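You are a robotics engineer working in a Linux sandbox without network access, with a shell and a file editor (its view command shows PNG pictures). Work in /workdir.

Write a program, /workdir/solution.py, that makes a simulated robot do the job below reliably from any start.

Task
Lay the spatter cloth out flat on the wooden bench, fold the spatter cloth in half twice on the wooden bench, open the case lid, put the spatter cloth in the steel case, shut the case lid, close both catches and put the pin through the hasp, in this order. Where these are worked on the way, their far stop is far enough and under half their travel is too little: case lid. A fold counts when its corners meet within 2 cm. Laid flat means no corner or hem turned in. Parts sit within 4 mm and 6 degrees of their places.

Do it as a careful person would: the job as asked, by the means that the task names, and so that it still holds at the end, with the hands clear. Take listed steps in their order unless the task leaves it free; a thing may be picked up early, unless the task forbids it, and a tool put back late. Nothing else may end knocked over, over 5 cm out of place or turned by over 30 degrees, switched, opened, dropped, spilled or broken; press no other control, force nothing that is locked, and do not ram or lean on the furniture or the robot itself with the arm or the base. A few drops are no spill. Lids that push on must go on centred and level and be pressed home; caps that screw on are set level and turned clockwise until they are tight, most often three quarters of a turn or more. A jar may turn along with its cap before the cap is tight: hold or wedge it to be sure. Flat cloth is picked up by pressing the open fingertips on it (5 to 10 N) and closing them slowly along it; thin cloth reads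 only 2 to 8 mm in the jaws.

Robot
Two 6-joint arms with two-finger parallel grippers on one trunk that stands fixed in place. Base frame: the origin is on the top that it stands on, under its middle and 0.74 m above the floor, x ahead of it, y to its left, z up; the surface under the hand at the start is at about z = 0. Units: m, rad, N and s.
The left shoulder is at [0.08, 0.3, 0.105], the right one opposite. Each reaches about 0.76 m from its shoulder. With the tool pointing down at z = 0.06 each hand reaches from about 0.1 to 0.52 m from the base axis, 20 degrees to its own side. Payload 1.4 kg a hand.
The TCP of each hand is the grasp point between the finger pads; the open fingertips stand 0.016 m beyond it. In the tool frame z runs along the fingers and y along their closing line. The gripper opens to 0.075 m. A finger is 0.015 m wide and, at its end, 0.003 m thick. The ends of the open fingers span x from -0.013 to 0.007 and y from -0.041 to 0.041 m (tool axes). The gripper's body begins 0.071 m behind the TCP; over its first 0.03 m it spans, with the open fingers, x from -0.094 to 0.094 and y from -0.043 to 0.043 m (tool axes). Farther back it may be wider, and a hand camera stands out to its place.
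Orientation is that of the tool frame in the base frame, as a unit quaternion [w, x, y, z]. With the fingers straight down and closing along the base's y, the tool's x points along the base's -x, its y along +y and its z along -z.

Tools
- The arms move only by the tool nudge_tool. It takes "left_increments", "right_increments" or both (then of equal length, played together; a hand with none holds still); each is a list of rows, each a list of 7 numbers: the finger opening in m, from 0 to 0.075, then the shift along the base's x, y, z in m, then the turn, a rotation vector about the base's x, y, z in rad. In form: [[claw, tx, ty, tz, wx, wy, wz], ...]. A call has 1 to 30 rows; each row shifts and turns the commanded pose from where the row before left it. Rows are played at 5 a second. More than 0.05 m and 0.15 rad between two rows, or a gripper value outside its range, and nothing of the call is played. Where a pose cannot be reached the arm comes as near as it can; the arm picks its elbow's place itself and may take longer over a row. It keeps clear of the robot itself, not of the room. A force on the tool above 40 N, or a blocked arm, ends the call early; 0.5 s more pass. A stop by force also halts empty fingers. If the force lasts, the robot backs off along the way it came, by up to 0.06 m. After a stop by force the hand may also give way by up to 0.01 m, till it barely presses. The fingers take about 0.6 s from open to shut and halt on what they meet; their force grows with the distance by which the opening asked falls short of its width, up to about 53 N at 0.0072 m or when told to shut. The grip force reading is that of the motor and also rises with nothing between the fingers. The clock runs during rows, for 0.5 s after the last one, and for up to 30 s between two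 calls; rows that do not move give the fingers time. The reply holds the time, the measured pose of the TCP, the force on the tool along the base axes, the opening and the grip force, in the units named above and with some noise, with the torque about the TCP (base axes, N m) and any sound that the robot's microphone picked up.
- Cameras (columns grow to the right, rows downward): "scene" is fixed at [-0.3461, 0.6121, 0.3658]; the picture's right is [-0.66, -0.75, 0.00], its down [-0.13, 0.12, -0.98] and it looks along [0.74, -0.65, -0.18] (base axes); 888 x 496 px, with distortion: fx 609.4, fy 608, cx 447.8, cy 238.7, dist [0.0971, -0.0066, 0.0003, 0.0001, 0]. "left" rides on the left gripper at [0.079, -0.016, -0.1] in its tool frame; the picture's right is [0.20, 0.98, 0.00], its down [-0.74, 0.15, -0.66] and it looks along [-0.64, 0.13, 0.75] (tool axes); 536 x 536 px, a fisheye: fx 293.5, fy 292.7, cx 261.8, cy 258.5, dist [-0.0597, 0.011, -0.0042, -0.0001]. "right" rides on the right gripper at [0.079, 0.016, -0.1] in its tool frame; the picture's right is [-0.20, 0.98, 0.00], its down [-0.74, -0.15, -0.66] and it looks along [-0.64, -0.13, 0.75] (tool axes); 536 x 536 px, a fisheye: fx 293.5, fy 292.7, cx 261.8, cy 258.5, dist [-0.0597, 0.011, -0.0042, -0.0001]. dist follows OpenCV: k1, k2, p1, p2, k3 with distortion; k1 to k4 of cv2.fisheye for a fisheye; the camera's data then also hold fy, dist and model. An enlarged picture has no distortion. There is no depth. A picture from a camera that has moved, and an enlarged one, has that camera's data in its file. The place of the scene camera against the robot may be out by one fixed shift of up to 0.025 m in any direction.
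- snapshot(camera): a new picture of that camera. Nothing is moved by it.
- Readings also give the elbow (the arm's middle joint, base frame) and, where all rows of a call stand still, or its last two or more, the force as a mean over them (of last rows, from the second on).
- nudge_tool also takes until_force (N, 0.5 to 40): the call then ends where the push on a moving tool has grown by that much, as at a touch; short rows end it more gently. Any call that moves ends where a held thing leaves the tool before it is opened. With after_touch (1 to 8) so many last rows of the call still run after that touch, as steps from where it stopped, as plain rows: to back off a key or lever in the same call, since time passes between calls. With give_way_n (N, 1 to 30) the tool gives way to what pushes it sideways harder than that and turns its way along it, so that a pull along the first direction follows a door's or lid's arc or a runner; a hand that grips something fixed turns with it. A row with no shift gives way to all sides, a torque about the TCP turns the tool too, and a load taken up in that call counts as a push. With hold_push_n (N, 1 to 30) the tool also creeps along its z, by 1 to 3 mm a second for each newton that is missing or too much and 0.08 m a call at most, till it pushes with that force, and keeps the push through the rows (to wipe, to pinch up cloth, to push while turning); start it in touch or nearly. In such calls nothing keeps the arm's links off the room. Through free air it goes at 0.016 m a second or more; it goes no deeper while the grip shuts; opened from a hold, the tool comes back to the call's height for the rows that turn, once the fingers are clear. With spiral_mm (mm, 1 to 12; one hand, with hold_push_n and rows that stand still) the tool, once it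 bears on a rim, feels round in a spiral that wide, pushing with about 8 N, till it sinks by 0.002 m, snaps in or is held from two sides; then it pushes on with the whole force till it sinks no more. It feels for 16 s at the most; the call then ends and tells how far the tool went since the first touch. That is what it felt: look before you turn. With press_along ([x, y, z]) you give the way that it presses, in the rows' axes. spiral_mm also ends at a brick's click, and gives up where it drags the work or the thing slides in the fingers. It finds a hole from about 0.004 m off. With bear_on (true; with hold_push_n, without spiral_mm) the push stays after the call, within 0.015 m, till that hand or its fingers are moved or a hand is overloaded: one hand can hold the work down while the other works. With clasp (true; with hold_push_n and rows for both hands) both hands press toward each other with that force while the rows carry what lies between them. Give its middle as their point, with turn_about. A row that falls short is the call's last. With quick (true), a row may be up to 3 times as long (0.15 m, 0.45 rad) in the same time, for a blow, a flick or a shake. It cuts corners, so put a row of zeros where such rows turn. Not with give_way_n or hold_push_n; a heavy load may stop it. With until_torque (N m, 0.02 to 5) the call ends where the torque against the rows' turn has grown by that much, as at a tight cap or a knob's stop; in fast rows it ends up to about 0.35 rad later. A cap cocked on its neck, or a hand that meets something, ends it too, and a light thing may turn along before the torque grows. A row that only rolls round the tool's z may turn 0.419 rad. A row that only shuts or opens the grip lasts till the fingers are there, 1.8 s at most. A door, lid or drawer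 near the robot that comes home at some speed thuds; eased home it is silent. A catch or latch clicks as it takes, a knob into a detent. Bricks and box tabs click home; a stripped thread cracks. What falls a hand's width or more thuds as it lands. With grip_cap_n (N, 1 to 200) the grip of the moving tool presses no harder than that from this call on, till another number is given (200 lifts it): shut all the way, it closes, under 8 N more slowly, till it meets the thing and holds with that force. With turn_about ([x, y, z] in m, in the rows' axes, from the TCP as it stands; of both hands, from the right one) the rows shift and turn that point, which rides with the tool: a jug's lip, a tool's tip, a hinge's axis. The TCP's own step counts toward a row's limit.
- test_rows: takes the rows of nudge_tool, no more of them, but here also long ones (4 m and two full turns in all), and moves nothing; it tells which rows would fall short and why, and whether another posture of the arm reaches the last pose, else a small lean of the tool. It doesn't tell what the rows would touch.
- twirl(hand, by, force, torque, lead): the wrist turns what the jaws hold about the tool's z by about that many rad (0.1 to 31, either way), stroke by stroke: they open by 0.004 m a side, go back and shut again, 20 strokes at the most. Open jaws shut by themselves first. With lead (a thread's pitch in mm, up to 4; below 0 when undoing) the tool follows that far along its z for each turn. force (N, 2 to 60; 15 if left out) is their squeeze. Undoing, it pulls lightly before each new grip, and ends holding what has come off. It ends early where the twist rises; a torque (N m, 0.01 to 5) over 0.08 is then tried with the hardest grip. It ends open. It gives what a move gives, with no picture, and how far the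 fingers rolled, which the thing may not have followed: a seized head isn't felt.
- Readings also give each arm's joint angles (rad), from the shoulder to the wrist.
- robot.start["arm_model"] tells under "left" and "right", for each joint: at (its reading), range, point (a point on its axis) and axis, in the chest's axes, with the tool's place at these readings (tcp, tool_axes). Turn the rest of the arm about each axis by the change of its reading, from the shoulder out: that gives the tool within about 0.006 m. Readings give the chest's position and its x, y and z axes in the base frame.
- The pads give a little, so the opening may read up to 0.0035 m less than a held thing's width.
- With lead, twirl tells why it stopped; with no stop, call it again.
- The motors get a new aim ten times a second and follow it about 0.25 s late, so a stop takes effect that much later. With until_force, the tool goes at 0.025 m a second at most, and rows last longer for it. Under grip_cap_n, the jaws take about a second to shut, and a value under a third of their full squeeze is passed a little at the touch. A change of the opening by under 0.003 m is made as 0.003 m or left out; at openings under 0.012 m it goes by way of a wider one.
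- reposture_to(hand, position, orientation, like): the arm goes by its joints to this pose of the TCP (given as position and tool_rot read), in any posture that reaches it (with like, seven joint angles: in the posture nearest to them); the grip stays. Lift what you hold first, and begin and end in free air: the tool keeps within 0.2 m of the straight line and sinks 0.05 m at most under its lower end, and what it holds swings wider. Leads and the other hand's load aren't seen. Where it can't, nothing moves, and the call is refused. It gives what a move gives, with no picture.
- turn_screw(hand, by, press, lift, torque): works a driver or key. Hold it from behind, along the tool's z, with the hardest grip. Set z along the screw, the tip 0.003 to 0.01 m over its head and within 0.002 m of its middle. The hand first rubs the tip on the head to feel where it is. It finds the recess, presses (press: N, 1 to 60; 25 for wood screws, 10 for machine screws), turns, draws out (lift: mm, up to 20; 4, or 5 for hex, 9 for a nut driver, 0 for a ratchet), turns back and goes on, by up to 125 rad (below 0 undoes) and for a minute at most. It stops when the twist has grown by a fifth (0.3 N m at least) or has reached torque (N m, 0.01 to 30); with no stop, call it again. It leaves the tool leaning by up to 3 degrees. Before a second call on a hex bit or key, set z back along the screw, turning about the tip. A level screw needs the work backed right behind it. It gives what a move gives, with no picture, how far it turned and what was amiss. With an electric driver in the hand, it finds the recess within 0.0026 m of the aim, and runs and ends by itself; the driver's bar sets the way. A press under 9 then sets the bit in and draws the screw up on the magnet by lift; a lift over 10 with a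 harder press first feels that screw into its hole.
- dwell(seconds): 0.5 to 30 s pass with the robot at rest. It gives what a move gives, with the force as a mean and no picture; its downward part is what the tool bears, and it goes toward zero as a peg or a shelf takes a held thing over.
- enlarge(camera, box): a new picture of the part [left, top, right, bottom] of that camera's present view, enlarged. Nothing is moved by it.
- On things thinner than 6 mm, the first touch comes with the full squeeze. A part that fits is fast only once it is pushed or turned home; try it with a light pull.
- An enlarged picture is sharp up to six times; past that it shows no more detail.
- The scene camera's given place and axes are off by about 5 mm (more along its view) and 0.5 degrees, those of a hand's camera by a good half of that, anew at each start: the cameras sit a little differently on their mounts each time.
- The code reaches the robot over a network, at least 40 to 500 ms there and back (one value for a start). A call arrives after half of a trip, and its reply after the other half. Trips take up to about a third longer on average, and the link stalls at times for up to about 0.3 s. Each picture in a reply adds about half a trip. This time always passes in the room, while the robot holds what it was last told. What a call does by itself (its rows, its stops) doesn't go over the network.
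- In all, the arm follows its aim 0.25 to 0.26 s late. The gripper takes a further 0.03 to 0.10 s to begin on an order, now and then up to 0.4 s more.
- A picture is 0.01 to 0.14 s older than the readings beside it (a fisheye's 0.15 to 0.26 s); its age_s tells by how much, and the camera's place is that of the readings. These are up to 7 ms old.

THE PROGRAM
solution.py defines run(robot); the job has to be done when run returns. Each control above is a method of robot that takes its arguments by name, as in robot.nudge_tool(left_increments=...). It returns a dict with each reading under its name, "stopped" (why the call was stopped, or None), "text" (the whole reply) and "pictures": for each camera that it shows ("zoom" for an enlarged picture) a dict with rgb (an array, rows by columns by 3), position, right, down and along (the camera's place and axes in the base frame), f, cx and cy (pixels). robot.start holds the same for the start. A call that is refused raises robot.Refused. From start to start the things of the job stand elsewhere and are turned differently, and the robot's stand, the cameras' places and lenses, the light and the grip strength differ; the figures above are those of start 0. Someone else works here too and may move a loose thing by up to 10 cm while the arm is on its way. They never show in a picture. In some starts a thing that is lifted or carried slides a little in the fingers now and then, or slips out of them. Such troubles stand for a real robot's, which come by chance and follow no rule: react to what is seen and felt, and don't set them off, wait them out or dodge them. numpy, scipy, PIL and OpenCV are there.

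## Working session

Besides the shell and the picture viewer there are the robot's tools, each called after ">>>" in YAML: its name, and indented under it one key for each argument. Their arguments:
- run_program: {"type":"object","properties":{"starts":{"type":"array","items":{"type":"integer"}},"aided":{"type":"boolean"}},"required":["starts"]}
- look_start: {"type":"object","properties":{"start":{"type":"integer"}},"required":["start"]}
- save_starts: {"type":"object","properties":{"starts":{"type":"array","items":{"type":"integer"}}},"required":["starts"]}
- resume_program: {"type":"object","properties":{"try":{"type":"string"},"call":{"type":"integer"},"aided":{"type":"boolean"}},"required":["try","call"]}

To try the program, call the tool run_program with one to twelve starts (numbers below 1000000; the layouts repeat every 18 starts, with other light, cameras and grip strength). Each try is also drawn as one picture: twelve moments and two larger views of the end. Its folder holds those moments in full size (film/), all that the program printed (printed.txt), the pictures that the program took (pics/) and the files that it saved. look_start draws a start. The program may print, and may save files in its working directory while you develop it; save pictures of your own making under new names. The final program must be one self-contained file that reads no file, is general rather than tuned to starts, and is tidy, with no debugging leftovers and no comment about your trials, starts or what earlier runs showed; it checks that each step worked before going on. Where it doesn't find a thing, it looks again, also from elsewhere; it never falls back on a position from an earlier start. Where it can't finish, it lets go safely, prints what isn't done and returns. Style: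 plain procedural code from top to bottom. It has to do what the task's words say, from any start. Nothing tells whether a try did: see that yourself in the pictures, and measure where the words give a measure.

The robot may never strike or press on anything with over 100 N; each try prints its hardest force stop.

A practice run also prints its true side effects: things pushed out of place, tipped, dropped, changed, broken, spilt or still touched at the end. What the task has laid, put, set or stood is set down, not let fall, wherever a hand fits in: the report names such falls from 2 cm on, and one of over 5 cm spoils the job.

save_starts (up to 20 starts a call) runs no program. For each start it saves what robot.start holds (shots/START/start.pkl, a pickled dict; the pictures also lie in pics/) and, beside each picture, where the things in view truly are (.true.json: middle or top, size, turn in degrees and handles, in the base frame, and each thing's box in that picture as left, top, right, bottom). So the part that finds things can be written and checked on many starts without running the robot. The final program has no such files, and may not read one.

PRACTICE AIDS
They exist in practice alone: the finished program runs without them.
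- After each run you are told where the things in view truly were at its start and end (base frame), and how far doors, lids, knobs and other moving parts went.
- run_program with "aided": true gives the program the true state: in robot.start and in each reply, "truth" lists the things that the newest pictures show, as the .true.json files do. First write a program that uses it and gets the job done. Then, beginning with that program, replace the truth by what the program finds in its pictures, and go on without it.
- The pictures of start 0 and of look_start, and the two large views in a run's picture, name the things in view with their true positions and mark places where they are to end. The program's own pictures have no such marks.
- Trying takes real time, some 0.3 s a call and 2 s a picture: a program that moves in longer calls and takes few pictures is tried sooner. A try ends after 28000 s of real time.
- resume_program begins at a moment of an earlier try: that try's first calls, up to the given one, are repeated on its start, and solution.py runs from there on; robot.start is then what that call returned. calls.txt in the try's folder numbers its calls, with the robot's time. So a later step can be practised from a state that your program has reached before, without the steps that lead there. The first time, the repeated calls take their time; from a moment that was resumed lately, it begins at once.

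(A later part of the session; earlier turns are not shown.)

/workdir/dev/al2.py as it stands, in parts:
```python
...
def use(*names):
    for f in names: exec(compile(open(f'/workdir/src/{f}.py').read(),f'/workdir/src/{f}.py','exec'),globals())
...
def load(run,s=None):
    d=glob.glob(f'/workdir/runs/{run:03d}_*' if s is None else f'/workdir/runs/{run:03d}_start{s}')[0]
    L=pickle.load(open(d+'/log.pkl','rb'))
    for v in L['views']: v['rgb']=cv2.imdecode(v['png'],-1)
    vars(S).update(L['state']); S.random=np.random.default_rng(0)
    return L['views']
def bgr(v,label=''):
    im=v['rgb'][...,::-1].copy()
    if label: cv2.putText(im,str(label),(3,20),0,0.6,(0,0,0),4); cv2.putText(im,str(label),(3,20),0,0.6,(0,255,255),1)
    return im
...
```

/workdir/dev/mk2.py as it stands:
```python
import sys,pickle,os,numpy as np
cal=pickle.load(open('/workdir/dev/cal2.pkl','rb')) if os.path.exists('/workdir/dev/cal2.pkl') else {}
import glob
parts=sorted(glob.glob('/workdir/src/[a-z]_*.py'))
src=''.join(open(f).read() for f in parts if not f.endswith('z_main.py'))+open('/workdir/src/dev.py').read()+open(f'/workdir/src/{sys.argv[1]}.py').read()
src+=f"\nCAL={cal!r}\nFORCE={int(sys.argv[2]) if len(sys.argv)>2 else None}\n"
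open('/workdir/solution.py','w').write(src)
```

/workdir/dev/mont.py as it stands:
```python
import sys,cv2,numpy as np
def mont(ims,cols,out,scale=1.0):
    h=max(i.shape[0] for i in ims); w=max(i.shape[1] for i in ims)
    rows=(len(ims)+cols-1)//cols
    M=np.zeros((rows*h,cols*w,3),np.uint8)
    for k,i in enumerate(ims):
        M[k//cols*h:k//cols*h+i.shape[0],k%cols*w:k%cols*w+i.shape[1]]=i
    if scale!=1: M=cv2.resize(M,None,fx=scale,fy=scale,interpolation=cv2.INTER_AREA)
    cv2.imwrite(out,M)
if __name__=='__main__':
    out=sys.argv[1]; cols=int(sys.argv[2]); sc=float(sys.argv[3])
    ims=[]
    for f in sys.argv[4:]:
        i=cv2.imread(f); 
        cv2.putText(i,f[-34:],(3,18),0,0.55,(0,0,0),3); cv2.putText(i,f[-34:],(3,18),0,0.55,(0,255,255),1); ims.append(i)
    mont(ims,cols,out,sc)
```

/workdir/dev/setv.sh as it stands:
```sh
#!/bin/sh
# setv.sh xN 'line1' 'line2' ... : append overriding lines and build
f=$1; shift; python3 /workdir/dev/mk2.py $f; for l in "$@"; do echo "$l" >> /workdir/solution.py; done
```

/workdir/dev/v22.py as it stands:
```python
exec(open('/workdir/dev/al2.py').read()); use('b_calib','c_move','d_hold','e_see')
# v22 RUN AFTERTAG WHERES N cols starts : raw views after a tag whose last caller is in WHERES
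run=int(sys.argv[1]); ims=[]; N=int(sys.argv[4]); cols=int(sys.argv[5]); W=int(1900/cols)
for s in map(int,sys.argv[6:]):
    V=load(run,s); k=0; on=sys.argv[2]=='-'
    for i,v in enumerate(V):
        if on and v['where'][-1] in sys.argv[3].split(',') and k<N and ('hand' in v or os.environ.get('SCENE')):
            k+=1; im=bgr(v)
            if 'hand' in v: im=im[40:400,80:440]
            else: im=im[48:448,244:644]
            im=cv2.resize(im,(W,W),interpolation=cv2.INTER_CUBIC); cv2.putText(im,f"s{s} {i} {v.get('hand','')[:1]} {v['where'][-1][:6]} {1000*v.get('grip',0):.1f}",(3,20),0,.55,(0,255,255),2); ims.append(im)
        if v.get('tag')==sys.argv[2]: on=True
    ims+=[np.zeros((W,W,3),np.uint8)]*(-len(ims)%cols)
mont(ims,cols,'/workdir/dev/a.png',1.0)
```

View /workdir/dev/a.png

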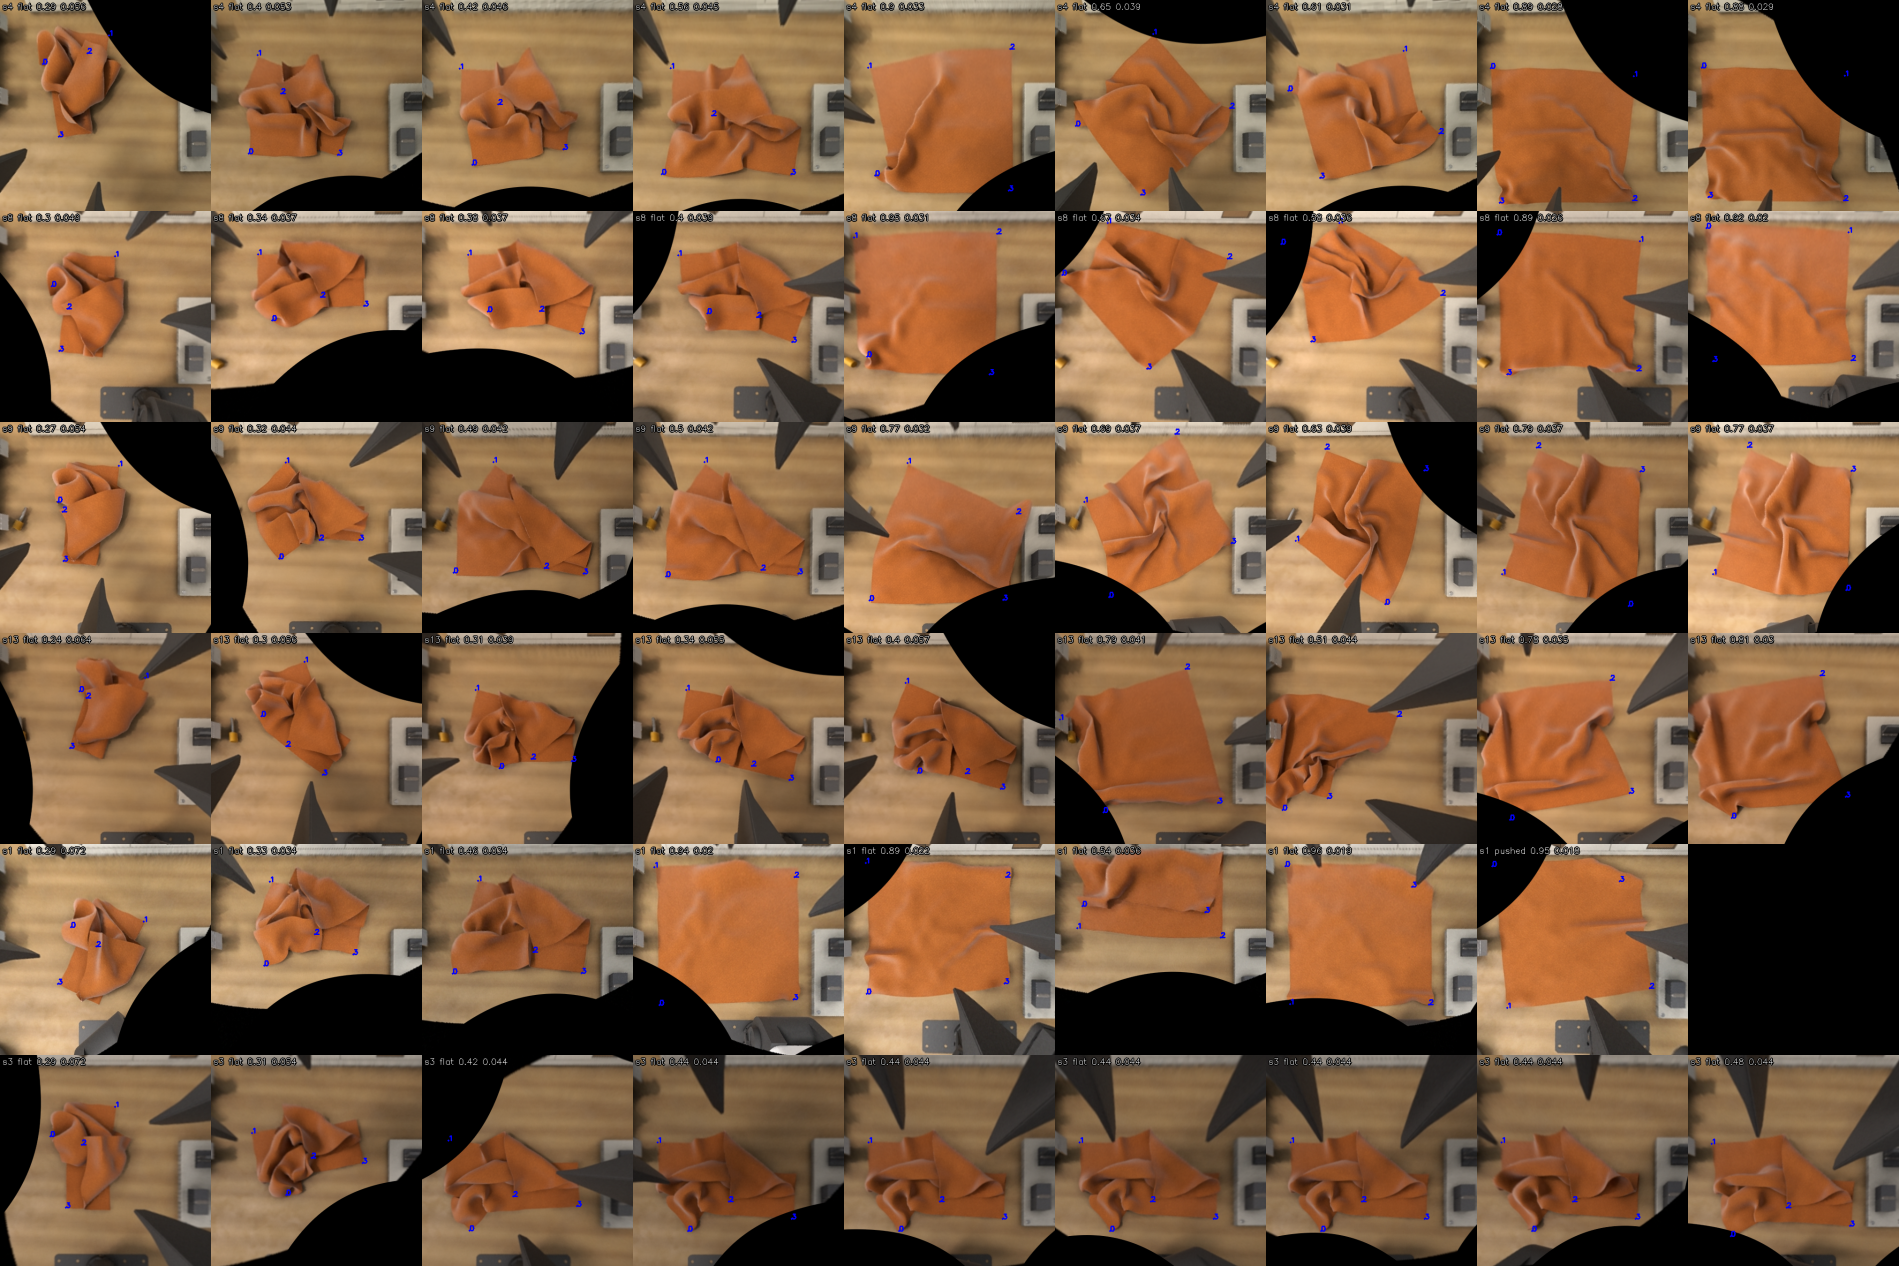

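```bash
cd /workdir; N=12 python3 dev/v22.py 21 - pinch,lay_sheet 12 6 4 8
```

```text
(no output)
```

View /workdir/dev/a.png

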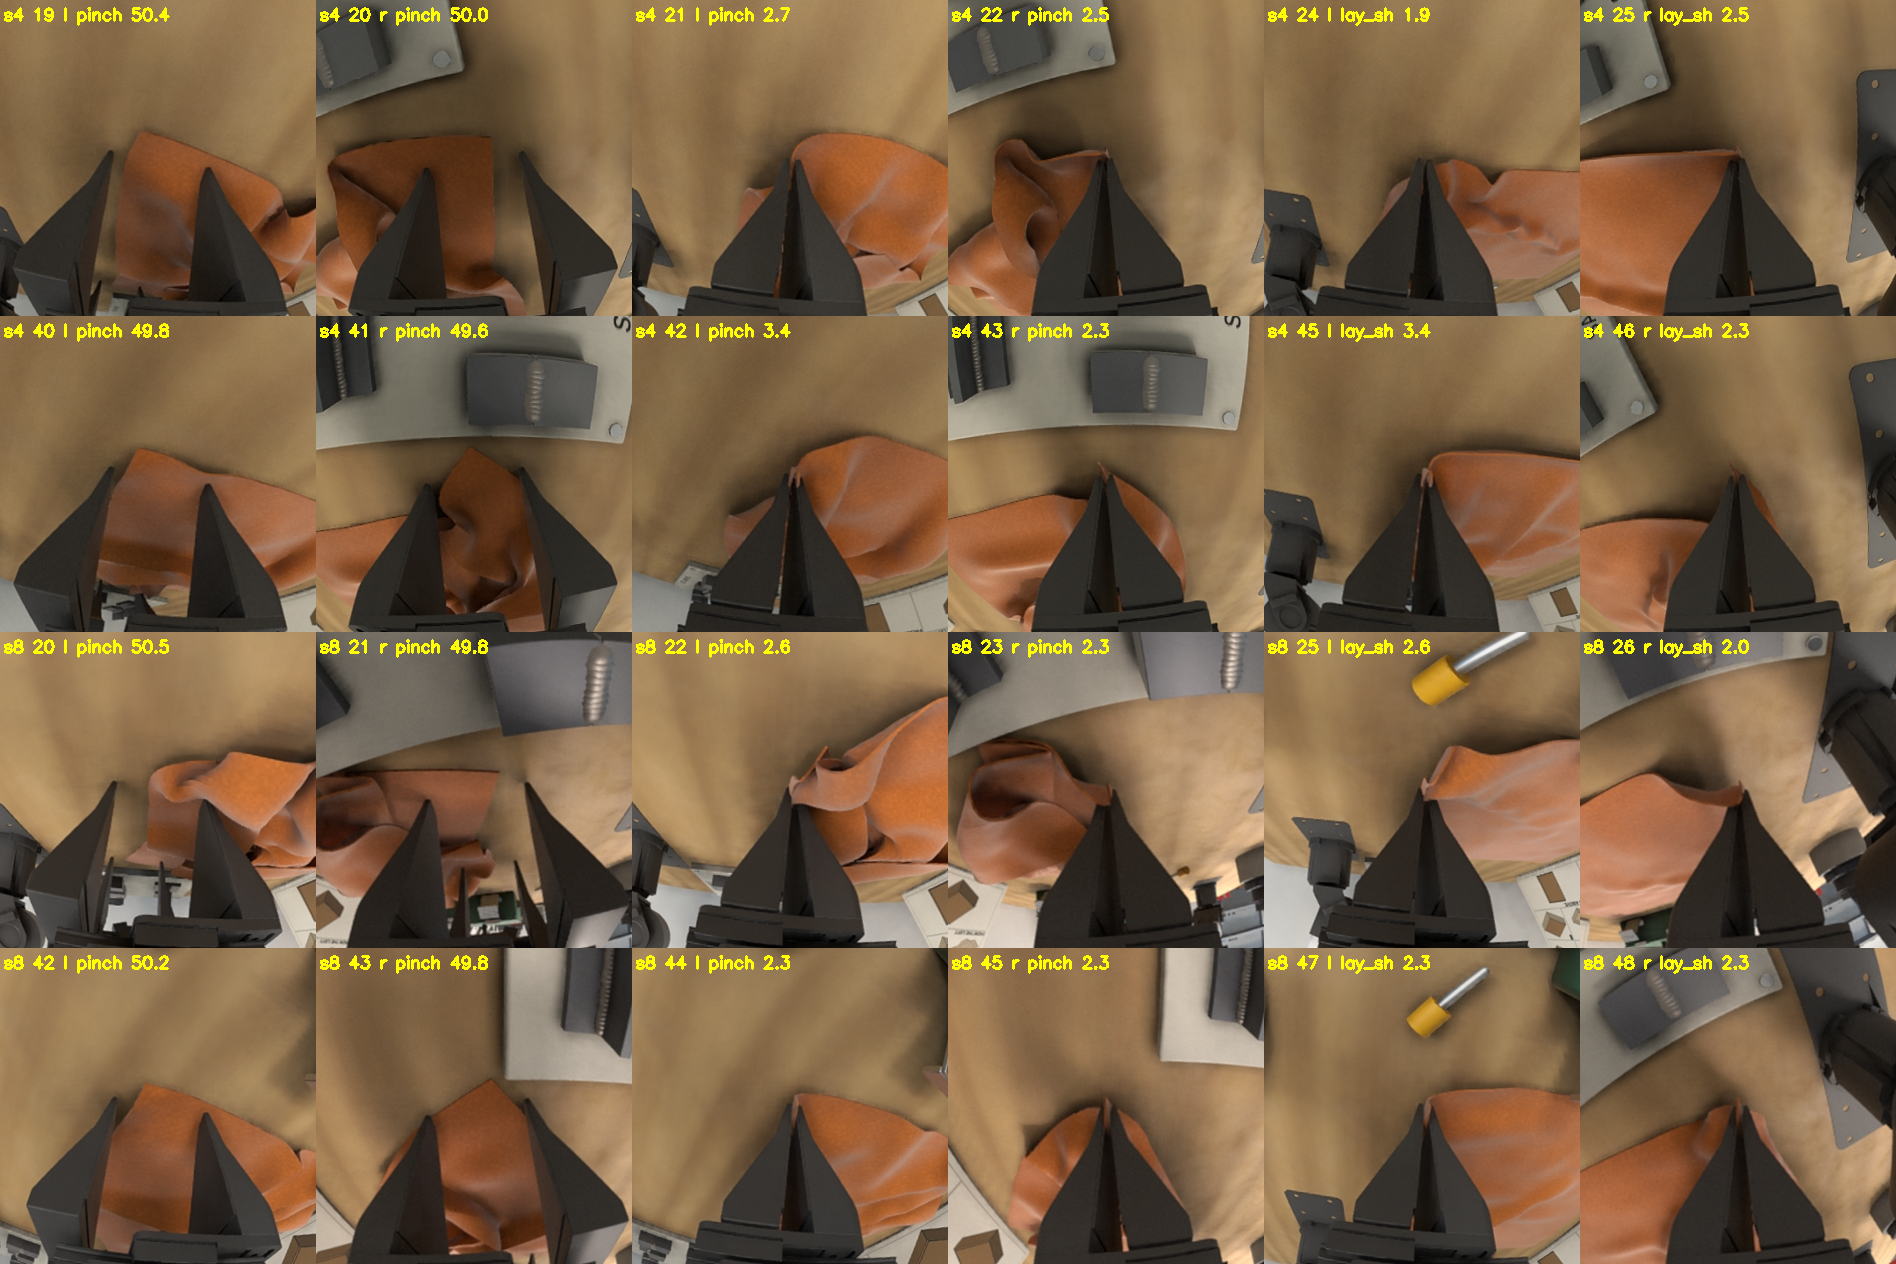

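```bash
cd /workdir; for s in 0 1 2 3 4 7 8 9 10 12 13 17; do echo "s$s: $(grep -h '\] turn \|turned\|\] ends\|HEM\|take_hem [0-9]' runs/021_start$s/log.txt | sed 's/^\[[^]]*\] //' | head -9 | cut -c1-70 | tr '\n' '|')"; done; for s in 0 2 7 10 12 17; do echo s$s; grep -h "fold_over" runs/021_start$s/log.txt | grep -v "draw/settle\|None" | grep -B3 -A0 "let_go/fingers" | head -5 | cut -c1-190; grep "STATE fold1" runs/021_start$s/log.txt; done
```

```text
s0: ends 0.075 c3:5 2.526 0.07674 c3:76 4.45 0.07505|turn 1.691 0.008719|ends 0.1152 c3:6 1.576 0.01263 c3:115 2.864 0.0686|turned 0.3354 0.4363|turn 1.305 0.006509|ends 0.1742 c0:5 1.59 0.01063 c3:5 1.341 0.01138|turned 0.7525 0.7854|ends 0.2812 c0:5 1.394 0.01173 c3:8 2.869 0.01123|take_hem 0.1303 0.2812 [0.15,0.15]|
s1: ends 0.09555 c3:2 1.383 0.01634 c3:97 2.535 0.08255|turn 2.3 0.01008|ends 0.1926 c0:4 2.426 0.04332 c3:4 1.851 0.01672|turned 1.717 1.833|ends 0.2786 c0:2 2.39 0.01508 c3:5 1.643 0.01489|take_hem 0.241 0.2786 [0.15,0.25]|ends 0.2933 c0:3 3.98 0.02782 c3:4 4.5 1|HEM 6.782 3.139 c2:23 c1:3|ends 0.2968 c0:2 1.11 0.01524 c3:4 4.5 1|
s2: ends 0.09343 c3:3 2.093 0.03693 c3:95 3.238 0.168|turn 1.81 0.008196|ends 0.1943 c0:19 4.5 1 c3:6 1.759 0.01214|turned 1.46 1.571|ends 0.2776 c0:50 3.075 0.0829 c3:5 1.596 0.0108|ends 0.2487 c0:2 4.5 1 c3:7 1.694 0.01201|take_hem 0.147 0.2487 [0.2,0.15]|take_hem 0.1287 0.3149 [0.2,0.3]|take_hem 0.001285 0.1575 [0.03]|
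s3: ends 0.09344 c3:2 3.051 0.0853 c3:95 2.776 0.1262|turn 1.923 0.008674|ends 0.2064 c0:29 4.5 1 c3:4 3.171 0.07748|turned 1.727 1.745|ends 0.2341 c0:6 2.774 0.01924 c3:5 2.595 0.05201|ends 0.2287 c0:4 4.5 1 c3:4 2.316 0.05187|ends 0.2308 c0:6 4.5 1 c3:4 2.165 0.02956|ends 0.2281 c0:7 4.5 1 c3:3 2.211 0.05056|ends 0.2244 c0:3 4.048 0.1197 c3:4 2.144 0.03924|
s4: ends 0.1799 c0:7 5.365 0.08674 c3:77 4.539 0.1888|turn 1.937 0.00881|ends 0.1925 c0:3 1.094 0.01269 c3:5 3.135 0.1023|turned 1.133 1.134|turn 0.6334 0.003251|ends 0.1989 c0:4 1.681 0.013 c3:5 2.615 0.06048|turned 0.2095 0.1745|ends 0.2788 c0:4 2.457 0.01556 c3:6 1.628 0.01021|take_hem 0.07788 0.2788 [0.2,0.05]|
s7: ends 0.2036 c3:2 2.218 0.02102 c2:63 4.5 1|turn 2.3 0.01023|ends 0.2291 c0:1 2.004 0.01223 c3:3 2.413 0.05724|turned 1.405 1.745|turn 0.9354 0.004997|ends 0.2267 c0:2 1.948 0.01331 c3:6 2.018 0.02209|turned 0.4694 0.5236|ends 0.2941 c0:2 2.194 0.01331 c3:6 2.968 0.05139|take_hem 0.09841 0.2941 [0.25,0.25]|
s8: ends 0.0917 c3:2 1.903 0.03087 c3:93 3.624 0.04373|turn 1.905 0.009601|ends 0.2128 c0:19 4.5 1 c3:2 1.678 0.01371|turned 1.592 1.658|ends 0.1929 c0:29 4.5 1 c3:1 1.306 0.01106|ends 0.1877 c0:39 3.146 0.01934 c3:3 1.839 0.01155|take_hem 2.414 0.1877 [0.4,0.45]|ends 0.2725 c0:23 4.5 1 c3:8 3.05 0.01282|HEM 6.98 -1.54 c3:8 c2:2|
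s9: ends 0.07106 c3:5 3 0.07669 c3:74 4.493 0.08087|turn 1.92 0.008813|ends 0.1756 c0:5 1.949 0.01332 c3:4 4.263 0.07663|turned 1.305 1.658|ends 0.2748 c0:6 1.483 0.01174 c3:4 2.747 0.05222|take_hem 0.08288 0.2748 [0.15,0.0]|ends 0.2816 c0:2 2.155 0.01592 c3:4 2.47 0.02558|take_hem 0.0849 0.2816 [0.15,0.05]|ends 0.2881 c0:5 1.43 0.01282 c3:7 4.5 1|
s10: ends 0.09412 c3:2 2.214 0.03944 c3:95 3.418 0.1026|turn 2.3 0.01066|ends 0.1889 c0:3 1.585 0.01321 c3:4 1.543 0.01446|turned 1.341 1.396|turn 0.7693 0.003742|ends 0.1857 c0:4 1.917 0.01395 c3:6 1.925 0.0179|turned 0.3179 0.3491|ends 0.2795 c0:4 1.459 0.0124 c3:5 1.947 0.01019|take_hem 0.1044 0.2795 [0.15,0.1]|
s12: ends 0.09401 c3:2 1.544 0.0163 c3:95 4.5 1|turn 2.012 0.008683|ends 0.1838 c0:3 2.772 0.02132 c3:3 1.849 0.01553|turned 1.795 1.92|ends 0.2835 c0:2 2.471 0.01798 c3:5 1.937 0.01681|take_hem 0.08446 0.2835 [0.25,0.25]|take_hem 0.5239 0.3093 [0.75,0.45]|take_hem 39.99 0.1458 [0.5879]|take_hem 48.95 0.1458 [0.5735]|
s13: ends 0.07461 c3:1 2.743 0.07368 c3:74 3.556 0.07963|turn 2.136 0.008931|ends 0.1546 c0:34 4.5 1 c3:2 2.332 0.04824|turned 0.9503 1.134|turn 1.043 0.005404|ends 0.2054 c0:51 4.5 1 c3:4 2.044 0.04051|turned 0.8483 0.7854|ends 0.2567 c0:95 4.5 1 c3:4 2.483 0.06418|ends 0.2369 c0:54 4.5 1 c3:4 2.131 0.02468|
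s17: ends 0.1699 c3:3 3.316 0.05125 c1:104 4.5 1|turn 2.074 0.009463|ends 0.2239 c0:41 4.5 1 c3:4 2.347 0.04832|turned 1.334 1.309|ends 0.251 c0:5 1.878 0.01638 c3:6 2.176 0.02914|ends 0.2777 c0:2 2.613 0.01066 c3:4 1.908 0.03225|take_hem 0.2469 0.2777 [0.05,0.4]|take_hem 2.101 0.3019 [0.05,0.1]|take_hem 0.4302 0.2953 [0.0,0.25]|
s0
[164 t=312 w=647]     fold_over/draw/carry r 7 tip [-0.0762,-0.4551,0.0245] F [0.2,0.2,0.7] w 0.0018 53.3 
[166 t=313 w=652]   view 42 left main/fold_once/fold_over [[-0.058,-0.172,0.026],[-0.087,-0.166,0.001],[-0.108,-0.47,0.001],[-0.076,-0.436,0.026]] 0.46 0.042
[167 t=313 w=655]   view 43 right main/fold_once/fold_over [[-0.058,-0.172,0.026],[-0.087,-0.166,0.001],[-0.108,-0.47,0.001],[-0.076,-0.436,0.026]] 0.46 0.042
[168 t=316 w=663]     fold_once/fold_over/let_go/fingers l 4 tip [-0.0552,-0.1947,0.0219] F [-1.5,-0.5,-0.5] w 0.0598 0 
[168 t=316 w=663]     fold_once/fold_over/let_go/fingers r 4 tip [-0.0751,-0.457,0.0199] F [-0.2,0.7,0.4] w 0.0598 0.1 
[178 t=336 w=696] STATE fold1 0.47 0.033 [[-0.076,-0.182,0.003],[-0.082,-0.167,0.001],[-0.099,-0.471,0.001],[-0.084,-0.451,0.003]] pairs mm [16.0,25.0,269.0,304.0,290.0,284.0]
s2
[196 t=336 w=664]     fold_over/draw/carry r 7 tip [-0.0406,-0.4742,0.0238] F [1.9,0.5,0.0] w 0.0021 59.9 
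[197 t=336 w=665]   view 48 left main/fold_once/fold_over [[-0.025,-0.207,0.043],[-0.062,-0.198,0.001],[-0.072,-0.483,0.001],[-0.041,-0.475,0.021]] 0.47 0.044
[198 t=336 w=668]   view 49 right main/fold_once/fold_over [[-0.025,-0.207,0.043],[-0.062,-0.198,0.001],[-0.072,-0.482,0.001],[-0.041,-0.475,0.021]] 0.47 0.044
[199 t=338 w=674]     fold_once/fold_over/let_go/fingers l 4 tip [-0.0272,-0.211,0.0239] F [0.0,-0.3,0.0] w 0.0598 0 
[199 t=338 w=674]     fold_once/fold_over/let_go/fingers r 4 tip [-0.0407,-0.4737,0.0238] F [1.3,0.2,0.2] w 0.0601 0.1 
[209 t=357 w=704] STATE fold1 0.5 0.02 [[-0.059,-0.195,0.005],[-0.06,-0.198,0.001],[-0.068,-0.483,0.001],[-0.059,-0.479,0.003]] pairs mm [5.0,10.0,284.0,285.0,288.0,281.0]
s7
[190 t=338 w=635]     fold_over/draw/carry r 7 tip [-0.1073,-0.4763,0.0229] F [0.4,-0.2,0.0] w 0.002 58.1 
[195 t=342 w=646]   view 51 left main/fold_once/fold_over [[-0.109,-0.202,0.023],[-0.139,-0.186,0.001],[-0.139,-0.491,0.003],[-0.106,-0.468,0.023]] 0.45 0.042
[196 t=342 w=648]   view 52 right main/fold_once/fold_over [[-0.108,-0.203,0.024],[-0.139,-0.186,0.001],[-0.139,-0.491,0.003],[-0.106,-0.468,0.023]] 0.45 0.042
[197 t=344 w=653]     fold_once/fold_over/let_go/fingers l 4 tip [-0.1107,-0.2124,0.0118] F [1.4,-1.9,0.7] w 0.0605 0 
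[197 t=344 w=653]     fold_once/fold_over/let_go/fingers r 4 tip [-0.1057,-0.4738,0.0191] F [0.0,0.1,0.9] w 0.0597 0.1 
[205 t=362 w=680] STATE fold1 0.46 0.024 [[-0.108,-0.19,0.017],[-0.138,-0.187,0.001],[-0.138,-0.493,0.001],[-0.131,-0.477,0.004]] pairs mm [34.0,18.0,288.0,306.0,305.0,290.0]
s10
[183 t=309 w=626]     fold_over/draw/carry r 6 tip [-0.1308,-0.4665,0.0264] F [0.5,0.9,0.0] w 0.0018 56.5 
[185 t=310 w=630]   view 49 left main/fold_once/fold_over [[-0.131,-0.188,0.024],[-0.112,-0.189,0.001],[-0.166,-0.481,0.001],[-0.132,-0.459,0.06]] 0.44 0.06
[186 t=310 w=632]   view 50 right main/fold_once/fold_over [[-0.131,-0.188,0.024],[-0.112,-0.189,0.001],[-0.166,-0.481,0.001],[-0.132,-0.459,0.06]] 0.44 0.06
[187 t=312 w=636]     fold_once/fold_over/let_go/fingers l 4 tip [-0.13,-0.2021,0.0197] F [-0.3,-0.8,0.8] w 0.0596 0.2 
[187 t=312 w=636]     fold_once/fold_over/let_go/fingers r 4 tip [-0.1296,-0.4663,0.0263] F [0.8,-0.3,0.6] w 0.0596 0.1 
[195 t=332 w=660] STATE fold1 0.45 0.031 [[-0.14,-0.184,0.003],[-0.108,-0.189,0.001],[-0.161,-0.482,0.001],[-0.165,-0.476,0.001]] pairs mm [32.0,7.0,293.0,298.0,299.0,293.0]
s12
[175 t=366 w=665]     fold_over/draw/carry r 6 tip [-0.1337,-0.4752,0.0279] F [1.7,1.1,0.4] w 0.0027 9.2 
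[180 t=370 w=685]   view 47 left main/fold_once/fold_over [[-0.127,-0.2,0.036],[-0.135,-0.196,0.001],[-0.163,-0.494,0.001],[-0.132,-0.47,0.032]] 0.41 0.052
[181 t=370 w=689]   view 48 right main/fold_once/fold_over [[-0.127,-0.2,0.036],[-0.135,-0.196,0.001],[-0.163,-0.494,0.001],[-0.131,-0.47,0.032]] 0.41 0.052
[182 t=374 w=696]     fold_once/fold_over/let_go/fingers l 4 tip [-0.1308,-0.2192,0.0312] F [-1.9,1.9,-0.5] w 0.0596 0 
[182 t=374 w=696]     fold_once/fold_over/let_go/fingers r 4 tip [-0.1319,-0.4765,0.0306] F [-1.5,0.3,-1.0] w 0.0596 0.1 
[190 t=393 w=721] STATE fold1 0.44 0.025 [[-0.17,-0.202,0.001],[-0.136,-0.196,0.001],[-0.164,-0.494,0.001],[-0.16,-0.466,0.001]] pairs mm [35.0,28.0,264.0,299.0,292.0,271.0]
s17
[259 t=510 w=920]     fold_over/draw/carry r 6 tip [-0.0204,-0.4703,0.026] F [1.5,-0.9,0.8] w 0.0022 59.6 
[260 t=510 w=923]   view 70 left main/fold_once/fold_over [[-0.005,-0.196,0.026],[-0.037,-0.186,0.001],[-0.054,-0.489,0.001],[-0.022,-0.479,0.03]] 0.45 0.045
[261 t=510 w=926]   view 71 right main/fold_once/fold_over [[-0.005,-0.196,0.026],[-0.037,-0.186,0.001],[-0.054,-0.489,0.001],[-0.022,-0.479,0.03]] 0.45 0.045
[262 t=518 w=947]     fold_once/fold_over/let_go/fingers l 4 tip [-0.0079,-0.2087,0.0257] F [-0.2,-0.9,-0.3] w 0.0603 0.1 
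[262 t=518 w=947]     fold_once/fold_over/let_go/fingers r 4 tip [-0.0206,-0.4698,0.0258] F [1.4,0.1,0.3] w 0.0602 0.1 
[272 t=547 w=984] STATE fold1 0.49 0.02 [[-0.061,-0.197,0.003],[-0.037,-0.184,0.001],[-0.055,-0.487,0.001],[-0.049,-0.473,0.003]] pairs mm [27.0,15.0,276.0,304.0,290.0,289.0]
```

```bash
cd /workdir; for s in 0 1 2 4 7 8 9 10 12 13 17; do echo "s$s: $(grep -h '\] span' runs/021_start$s/log.txt | sed 's/^\[[^]]*\] span//; s/ pull /:/' | cut -c1-14 | tr -d '\n')"; done; for s in 0 1 2 4 7 8 10 12 17; do echo s$s;  grep -h "lay_sheet" runs/021_start$s/log.txt | grep -v "draw/settle\|None" | grep -B1 -A1 "let_go/fingers l" | head -3 | cut -c1-170 | sed 's/^\[[^]]*\] *//'; grep -A40 "lay_sheet/let_go/fingers r" runs/021_start$s/log.txt | grep STATE | head -1 | cut -c1-170; done
```

```text
s0:  0.2404:1.273 0.2466:0.9979 0.2525:1.09 0.2562:1.978 0.2579:2.379 0.2601:2.666
s1:  0.241:1.131 0.2426:1.717 0.2443:2.006 0.246:2.692 0.2475:3.164 0.2602:1.087 0.2522:1.432 0.2573:1.394 0.2648:0.4973
s2:  0.2137:0.2694 0.2184:0.7068 0.2255:1.084 0.2316:1.957 0.2362:1.077 0.2403:1.58 0.2423:1.973 0.2452:2.417 0.2481:2.014 0.2504:2.933 0.2517:3.177
s4:  0.2339:0.5558 0.2398:1.348 0.2464:0.6468 0.2529:1.191 0.258:1.019 0.2628:1.578 0.2209:1.378 0.2276:1.302 0.2337:0.7932 0.2399:1.521 0.2445:0.8063 0.2474:1.431 0.2526:2.44 0.2535:2.458 0.2554:2.391 0.2572:3.344 0.2499:-0.157 0.2555:1.985 0.2592:1.65 0.2631:1.638
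s7:  0.256:1.783 0.26:1.32 0.2615:2.762
s8:  0.1211:1.209 0.1268:1.381 0.1337:1.502 0.1405:0.3533 0.1469:1.804 0.154:1.138 0.1594:1.005 0.1646:1.101 0.1705:0.9313 0.1765:1.334 0.1826:1.087 0.1895:1.569 0.1944:1.326 0.1999:1.359 0.205:1.676 0.2115:1.31 0.216:0.8237 0.2205:1.524 0.2236:1.536 0.2253:2.309 0.228:2.865 0.2289:2.627 0.2308:3.389 0.2505:1.106 0.2582:1.121 0.2624:0.4583 0.2553:1.375 0.2626:1.325
s9:  0.2501:1.69 0.2554:1.041 0.2577:2.008 0.2588:2.86 0.2605:2.973 0.2457:1.44 0.252:1.465 0.2579:1.168 0.2622:1.424
s10:  0.2478:0.3559 0.2523:1.554 0.2578:1.649 0.2594:1.845 0.26:2.761 0.2608:3.359
s12:  0.2474:1.771 0.2488:2.766 0.2496:2.422 0.2524:2.127 0.2547:3.72
s13:  0.1954:-0.202 0.2017:0.8695 0.2067:1.009 0.2123:1.317 0.2174:0.9803 0.2218:0.2049 0.2288:0.4349 0.2349:0.6451 0.2411:0.77 0.248:0.9886 0.2531:0.5543 0.2558:1.18 0.2613:1.258 0.2488:0.6434 0.255:0.8242 0.2605:0.4479
s17:  0.2293:1.543 0.2358:0.8405 0.2409:1.104 0.2426:2.455 0.2438:1.797 0.2472:1.71 0.2485:2.244 0.2496:3.151
s0
view 24 right main/lay_flat/lay_sheet [[-0.194,-0.19,0.02],[0.073,-0.18,0.001],[0.084,-0.486,0.001],[-0.2,-0.466,0.016]] 0.94 0.038
lay_flat/lay_sheet/let_go/fingers l 4 tip [-0.1967,-0.2031,0.0169] F [0.3,1.6,-0.7] w 0.0602 0.1 
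lay_flat/lay_sheet/let_go/fingers r 4 tip [-0.1972,-0.4608,0.0164] F [0.7,0.8,0.7] w 0.0602 0 
[126 t=253 w=470] STATE flat 0.99 0.018 [[-0.219,-0.195,0.006],[0.078,-0.179,0.001],[0.095,-0.484,0.001],[-0.207,-0.482,0.001]] pairs mm [297.0,302.0,287.0,305.0,427.0,41
s1
view 23 right main/lay_flat/lay_sheet [[-0.168,-0.194,0.005],[0.098,-0.177,0.001],[0.077,-0.475,0.001],[-0.168,-0.46,0.015]] 0.88 0.032
lay_flat/lay_sheet/let_go/fingers l 4 tip [-0.168,-0.212,0.0162] F [-0.4,1.5,0.2] w 0.0603 0 
lay_flat/lay_sheet/let_go/fingers r 4 tip [-0.1691,-0.4537,0.0184] F [0.6,-0.4,-1.0] w 0.0599 0.1 
[113 t=257 w=455] STATE flat 0.94 0.02 [[-0.194,-0.187,0.001],[0.1,-0.176,0.001],[0.079,-0.475,0.001],[-0.182,-0.473,0.001]] pairs mm [294.0,261.0,286.0,300.0,397.0,410.0
s2
view 24 right main/lay_flat/lay_sheet [[-0.169,-0.209,0.059],[0.103,-0.17,0.001],[0.096,-0.475,0.001],[-0.167,-0.465,0.019]] 0.91 0.059
lay_flat/lay_sheet/let_go/fingers l 4 tip [-0.1722,-0.1931,0.0212] F [-0.1,-0.3,0.3] w 0.0598 0 
lay_flat/lay_sheet/let_go/fingers r 4 tip [-0.168,-0.4604,0.0243] F [-0.8,-0.1,-0.7] w 0.0603 0.1 
[137 t=246 w=463] STATE flat 0.99 0.014 [[-0.196,-0.174,0.014],[0.104,-0.169,0.001],[0.1,-0.474,0.001],[-0.199,-0.467,0.001]] pairs mm [300.0,299.0,293.0,305.0,422.0,425.
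s4
view 25 right main/lay_flat/lay_sheet [[-0.246,-0.208,0.044],[0.002,-0.182,0.001],[0.041,-0.485,0.001],[-0.245,-0.468,0.023]] 0.86 0.044
lay_flat/lay_sheet/let_go/fingers l 4 tip [-0.2469,-0.2044,0.021] F [1.0,-0.1,-0.8] w 0.0598 0.2 
lay_flat/lay_sheet/let_go/fingers r 4 tip [-0.2465,-0.4619,0.0214] F [0.2,0.8,-0.4] w 0.0594 0.1 
[123 t=230 w=413] STATE flat 0.9 0.033 [[-0.225,-0.197,0.012],[0.005,-0.182,0.001],[0.045,-0.485,0.001],[-0.257,-0.482,0.001]] pairs mm [231.0,302.0,287.0,306.0,395.0,398
s7
view 27 right main/lay_flat/lay_sheet [[-0.241,-0.193,0.031],[0.026,-0.184,0.001],[0.025,-0.492,0.001],[-0.245,-0.463,0.016]] 0.92 0.037
lay_flat/lay_sheet/let_go/fingers l 4 tip [-0.245,-0.2049,0.0179] F [-0.1,1.6,-1.2] w 0.0601 0 
lay_flat/lay_sheet/let_go/fingers r 4 tip [-0.2452,-0.4631,0.0169] F [0.5,0.3,-0.2] w 0.0597 0 
[132 t=246 w=430] STATE flat 0.98 0.018 [[-0.267,-0.192,0.015],[0.028,-0.185,0.001],[0.026,-0.493,0.001],[-0.264,-0.475,0.001]] pairs mm [295.0,291.0,283.0,308.0,420.0,41
s8
view 26 right main/lay_flat/lay_sheet [[-0.161,-0.176,0.021],[0.092,-0.151,0.001],[0.101,-0.456,0.001],[-0.165,-0.452,0.023]] 0.88 0.039
lay_flat/lay_sheet/let_go/fingers l 4 tip [-0.1681,-0.2245,0.0285] F [-0.3,0.0,0.4] w 0.0125 0.1 
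lay_flat/lay_sheet/let_go/fingers r 4 tip [-0.1681,-0.451,0.0257] F [-0.7,0.3,-0.4] w 0.0119 0.2 
[151 t=261 w=488] STATE flat 0.95 0.031 [[-0.161,-0.18,0.001],[0.093,-0.152,0.001],[0.101,-0.457,0.001],[-0.199,-0.441,0.001]] pairs mm [256.0,300.0,264.0,305.0,381.0,411
s10
view 25 right main/lay_flat/lay_sheet [[-0.248,-0.188,0.02],[0.02,-0.192,0.001],[0.018,-0.496,0.001],[-0.249,-0.468,0.023]] 0.9 0.04
lay_flat/lay_sheet/let_go/fingers l 4 tip [-0.2493,-0.2041,0.0178] F [0.4,-0.7,0.6] w 0.0601 0 
lay_flat/lay_sheet/let_go/fingers r 4 tip [-0.2477,-0.4626,0.0214] F [1.9,-0.1,0.6] w 0.0599 0.1 
[125 t=218 w=414] STATE flat 0.99 0.013 [[-0.279,-0.188,0.001],[0.024,-0.192,0.001],[0.023,-0.496,0.001],[-0.273,-0.482,0.001]] pairs mm [303.0,296.0,294.0,304.0,431.0,41
s12
view 23 right main/lay_flat/lay_sheet [[-0.238,-0.191,0.024],[0.029,-0.195,0.001],[0.023,-0.501,0.001],[-0.243,-0.469,0.028]] 0.93 0.044
lay_flat/lay_sheet/let_go/fingers l 4 tip [-0.2427,-0.2091,0.0264] F [-0.2,0.5,0.2] w 0.0598 0 
lay_flat/lay_sheet/let_go/fingers r 4 tip [-0.2446,-0.4579,0.0265] F [0.7,-0.1,0.3] w 0.0603 0 
[112 t=238 w=418] STATE flat 0.99 0.01 [[-0.275,-0.186,0.001],[0.029,-0.195,0.001],[0.022,-0.501,0.001],[-0.278,-0.482,0.001]] pairs mm [304.0,301.0,296.0,306.0,433.0,420
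s17
view 29 right main/lay_flat/lay_sheet [[-0.163,-0.188,0.039],[0.112,-0.206,0.001],[0.09,-0.512,0.001],[-0.163,-0.462,0.023]] 0.9 0.039
lay_flat/lay_sheet/let_go/fingers l 4 tip [-0.1703,-0.2028,0.0224] F [-0.5,-1.1,-0.9] w 0.0598 0 
lay_flat/lay_sheet/let_go/fingers r 4 tip [-0.1671,-0.4571,0.0224] F [1.1,0.0,0.6] w 0.0598 0 
[148 t=297 w=509] STATE flat 1 0.017 [[-0.188,-0.181,0.001],[0.112,-0.205,0.001],[0.089,-0.511,0.001],[-0.2,-0.473,0.001]] pairs mm [301.0,291.0,292.0,307.0,431.0,411.0]
```

```bash
cd /workdir; grep "view" runs/025_start2/log.txt | cut -c1-170 | head -8; python3 - <<'E'
exec(open('/workdir/dev/al2.py').read()); use('b_calib','c_move','d_hold','e_see')
V=load(25,2); ims=[cv2.resize(bgr(V[i],i),(620,620),interpolation=cv2.INTER_CUBIC) for i in (1,2,3)]
ims.append(cv2.resize(bgr(V[5])[40:300,130:390],(620,620),interpolation=cv2.INTER_CUBIC))
V=load(23,2)
for i in (2,4): ims.append(cv2.resize(bgr(V[i])[40:300,130:390],(620,620),interpolation=cv2.INTER_CUBIC))
mont(ims,3,'/workdir/dev/a.png',1.0)
E
```

```text
[8 t=366 w=18]   view 0 right main/trial/zoom [[-0.061,-0.195,0.005],[-0.062,-0.198,0.001],[-0.072,-0.483,0.001],[-0.063,-0.479,0.003]] 0.5 0.02
[10 t=369 w=24]   view 1 right main/trial/zoom [[-0.059,-0.195,0.005],[-0.061,-0.198,0.001],[-0.072,-0.488,0.001],[-0.063,-0.485,0.003]] 0.51 0.016
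[12 t=371 w=32]   view 2 right main/trial/zoom [[-0.057,-0.196,0.006],[-0.059,-0.199,0.001],[-0.071,-0.494,0.001],[-0.062,-0.49,0.003]] 0.51 0.018
[14 t=372 w=40]   view 3 right main/trial/zoom [[-0.055,-0.197,0.009],[-0.057,-0.199,0.001],[-0.065,-0.501,0.001],[-0.06,-0.497,0.003]] 0.48 0.023
[16 t=374 w=49]   view 4 right main/trial/zoom [[-0.054,-0.199,0.01],[-0.057,-0.199,0.001],[-0.061,-0.495,0.001],[-0.062,-0.495,0.002]] 0.48 0.023
[18 t=376 w=59]   view 5 right run/main/trial [[-0.053,-0.201,0.01],[-0.056,-0.201,0.001],[-0.061,-0.5,0.028],[-0.063,-0.498,0.026]] 0.48 0.074
[23 t=382 w=75]   view 6 right run/main/trial [[-0.053,-0.202,0.01],[-0.056,-0.201,0.001],[-0.056,-0.507,0.005],[-0.063,-0.504,0.002]] 0.51 0.023
[29 t=392 w=87]   view 7 right main/trial/zoom [[-0.053,-0.202,0.01],[-0.056,-0.201,0.001],[-0.056,-0.507,0.005],[-0.063,-0.504,0.002]] 0.51 0.023
```

View /workdir/dev/a.png

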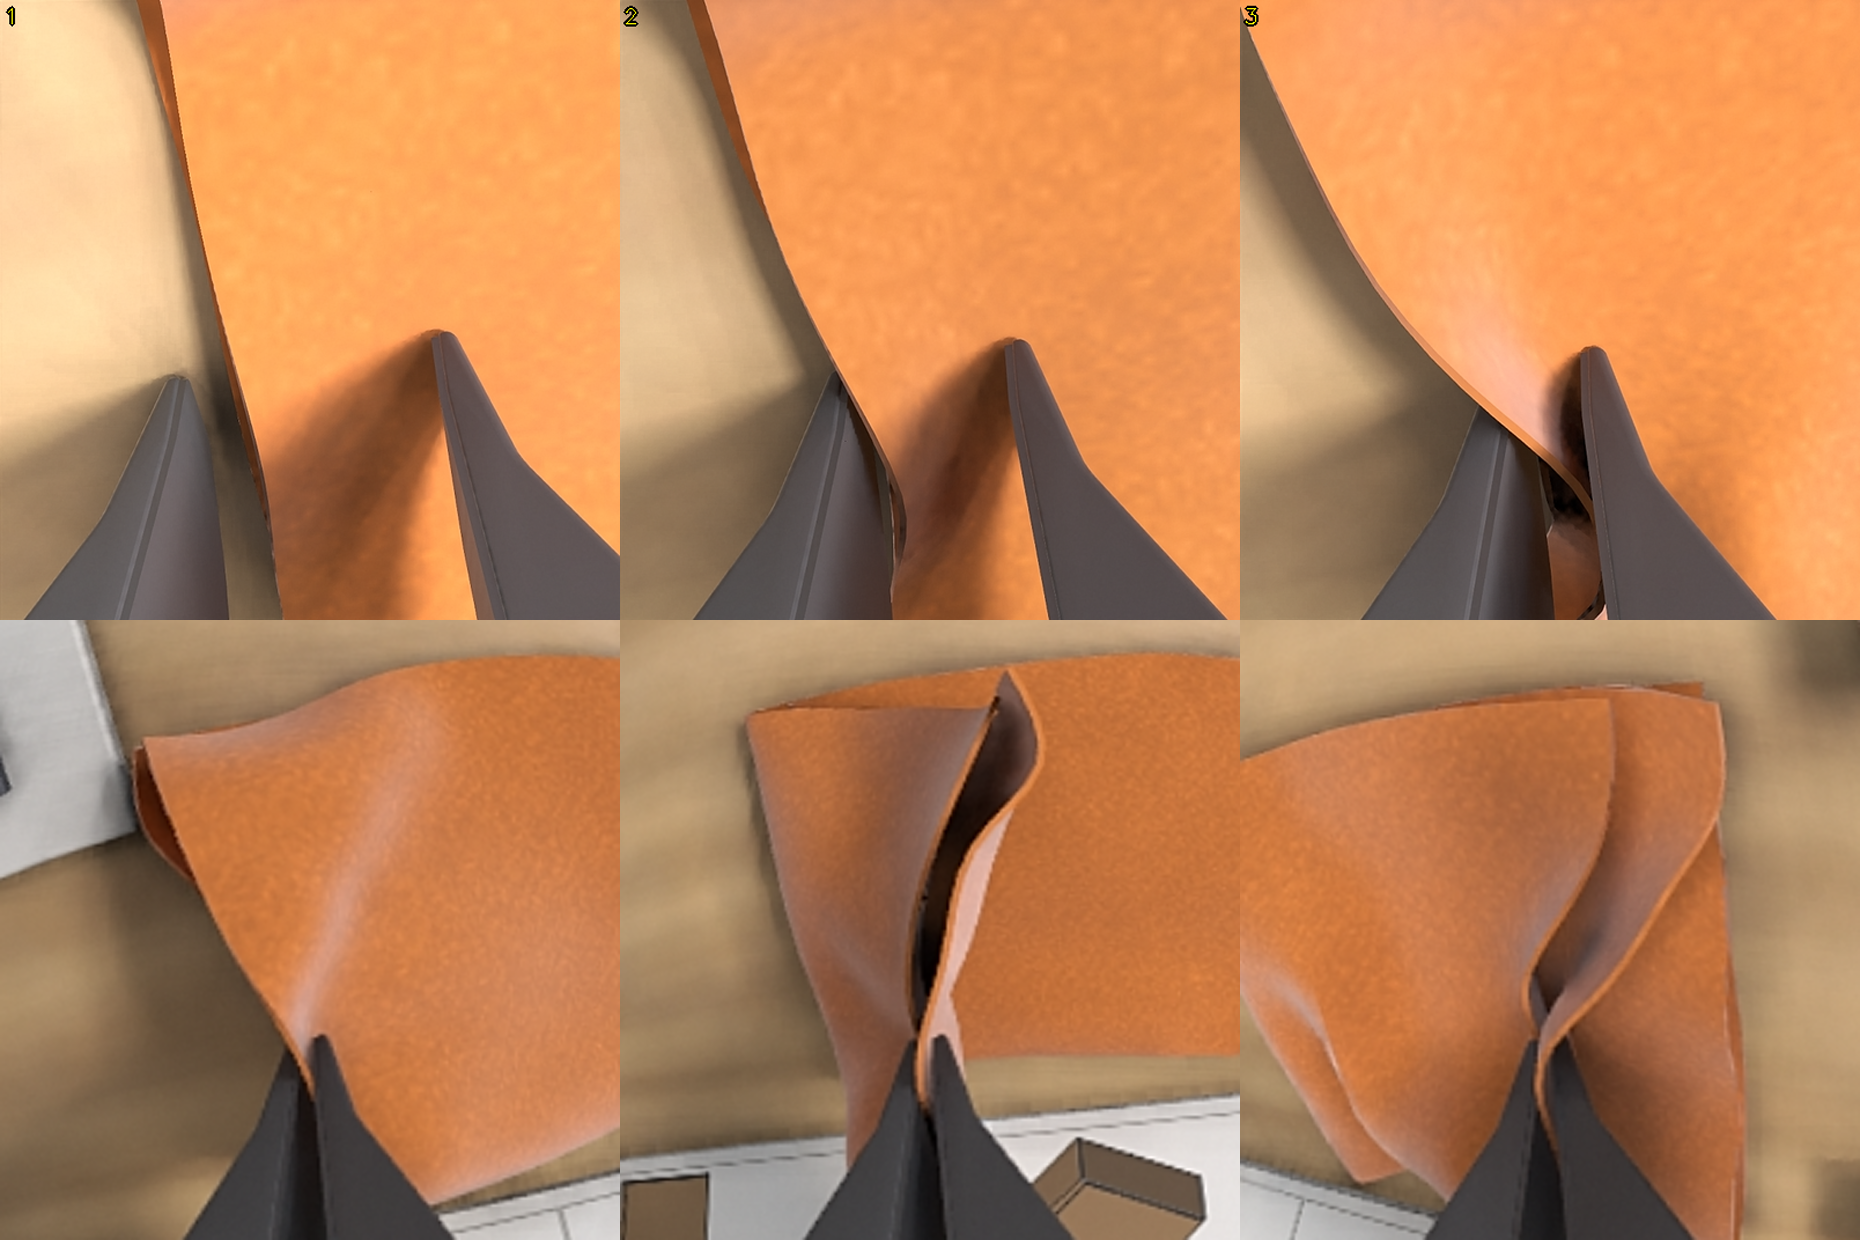

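```bash
cd /workdir; dev/setv.sh x14 "ARGS=dict(out=.052,pitch=0,k=0,tilt=.09,z=.03)" "MOCK=dict(kind='crease',k=0,tilt=.14,bite=.045,gap=.012)"
```

```text
(no output)
```

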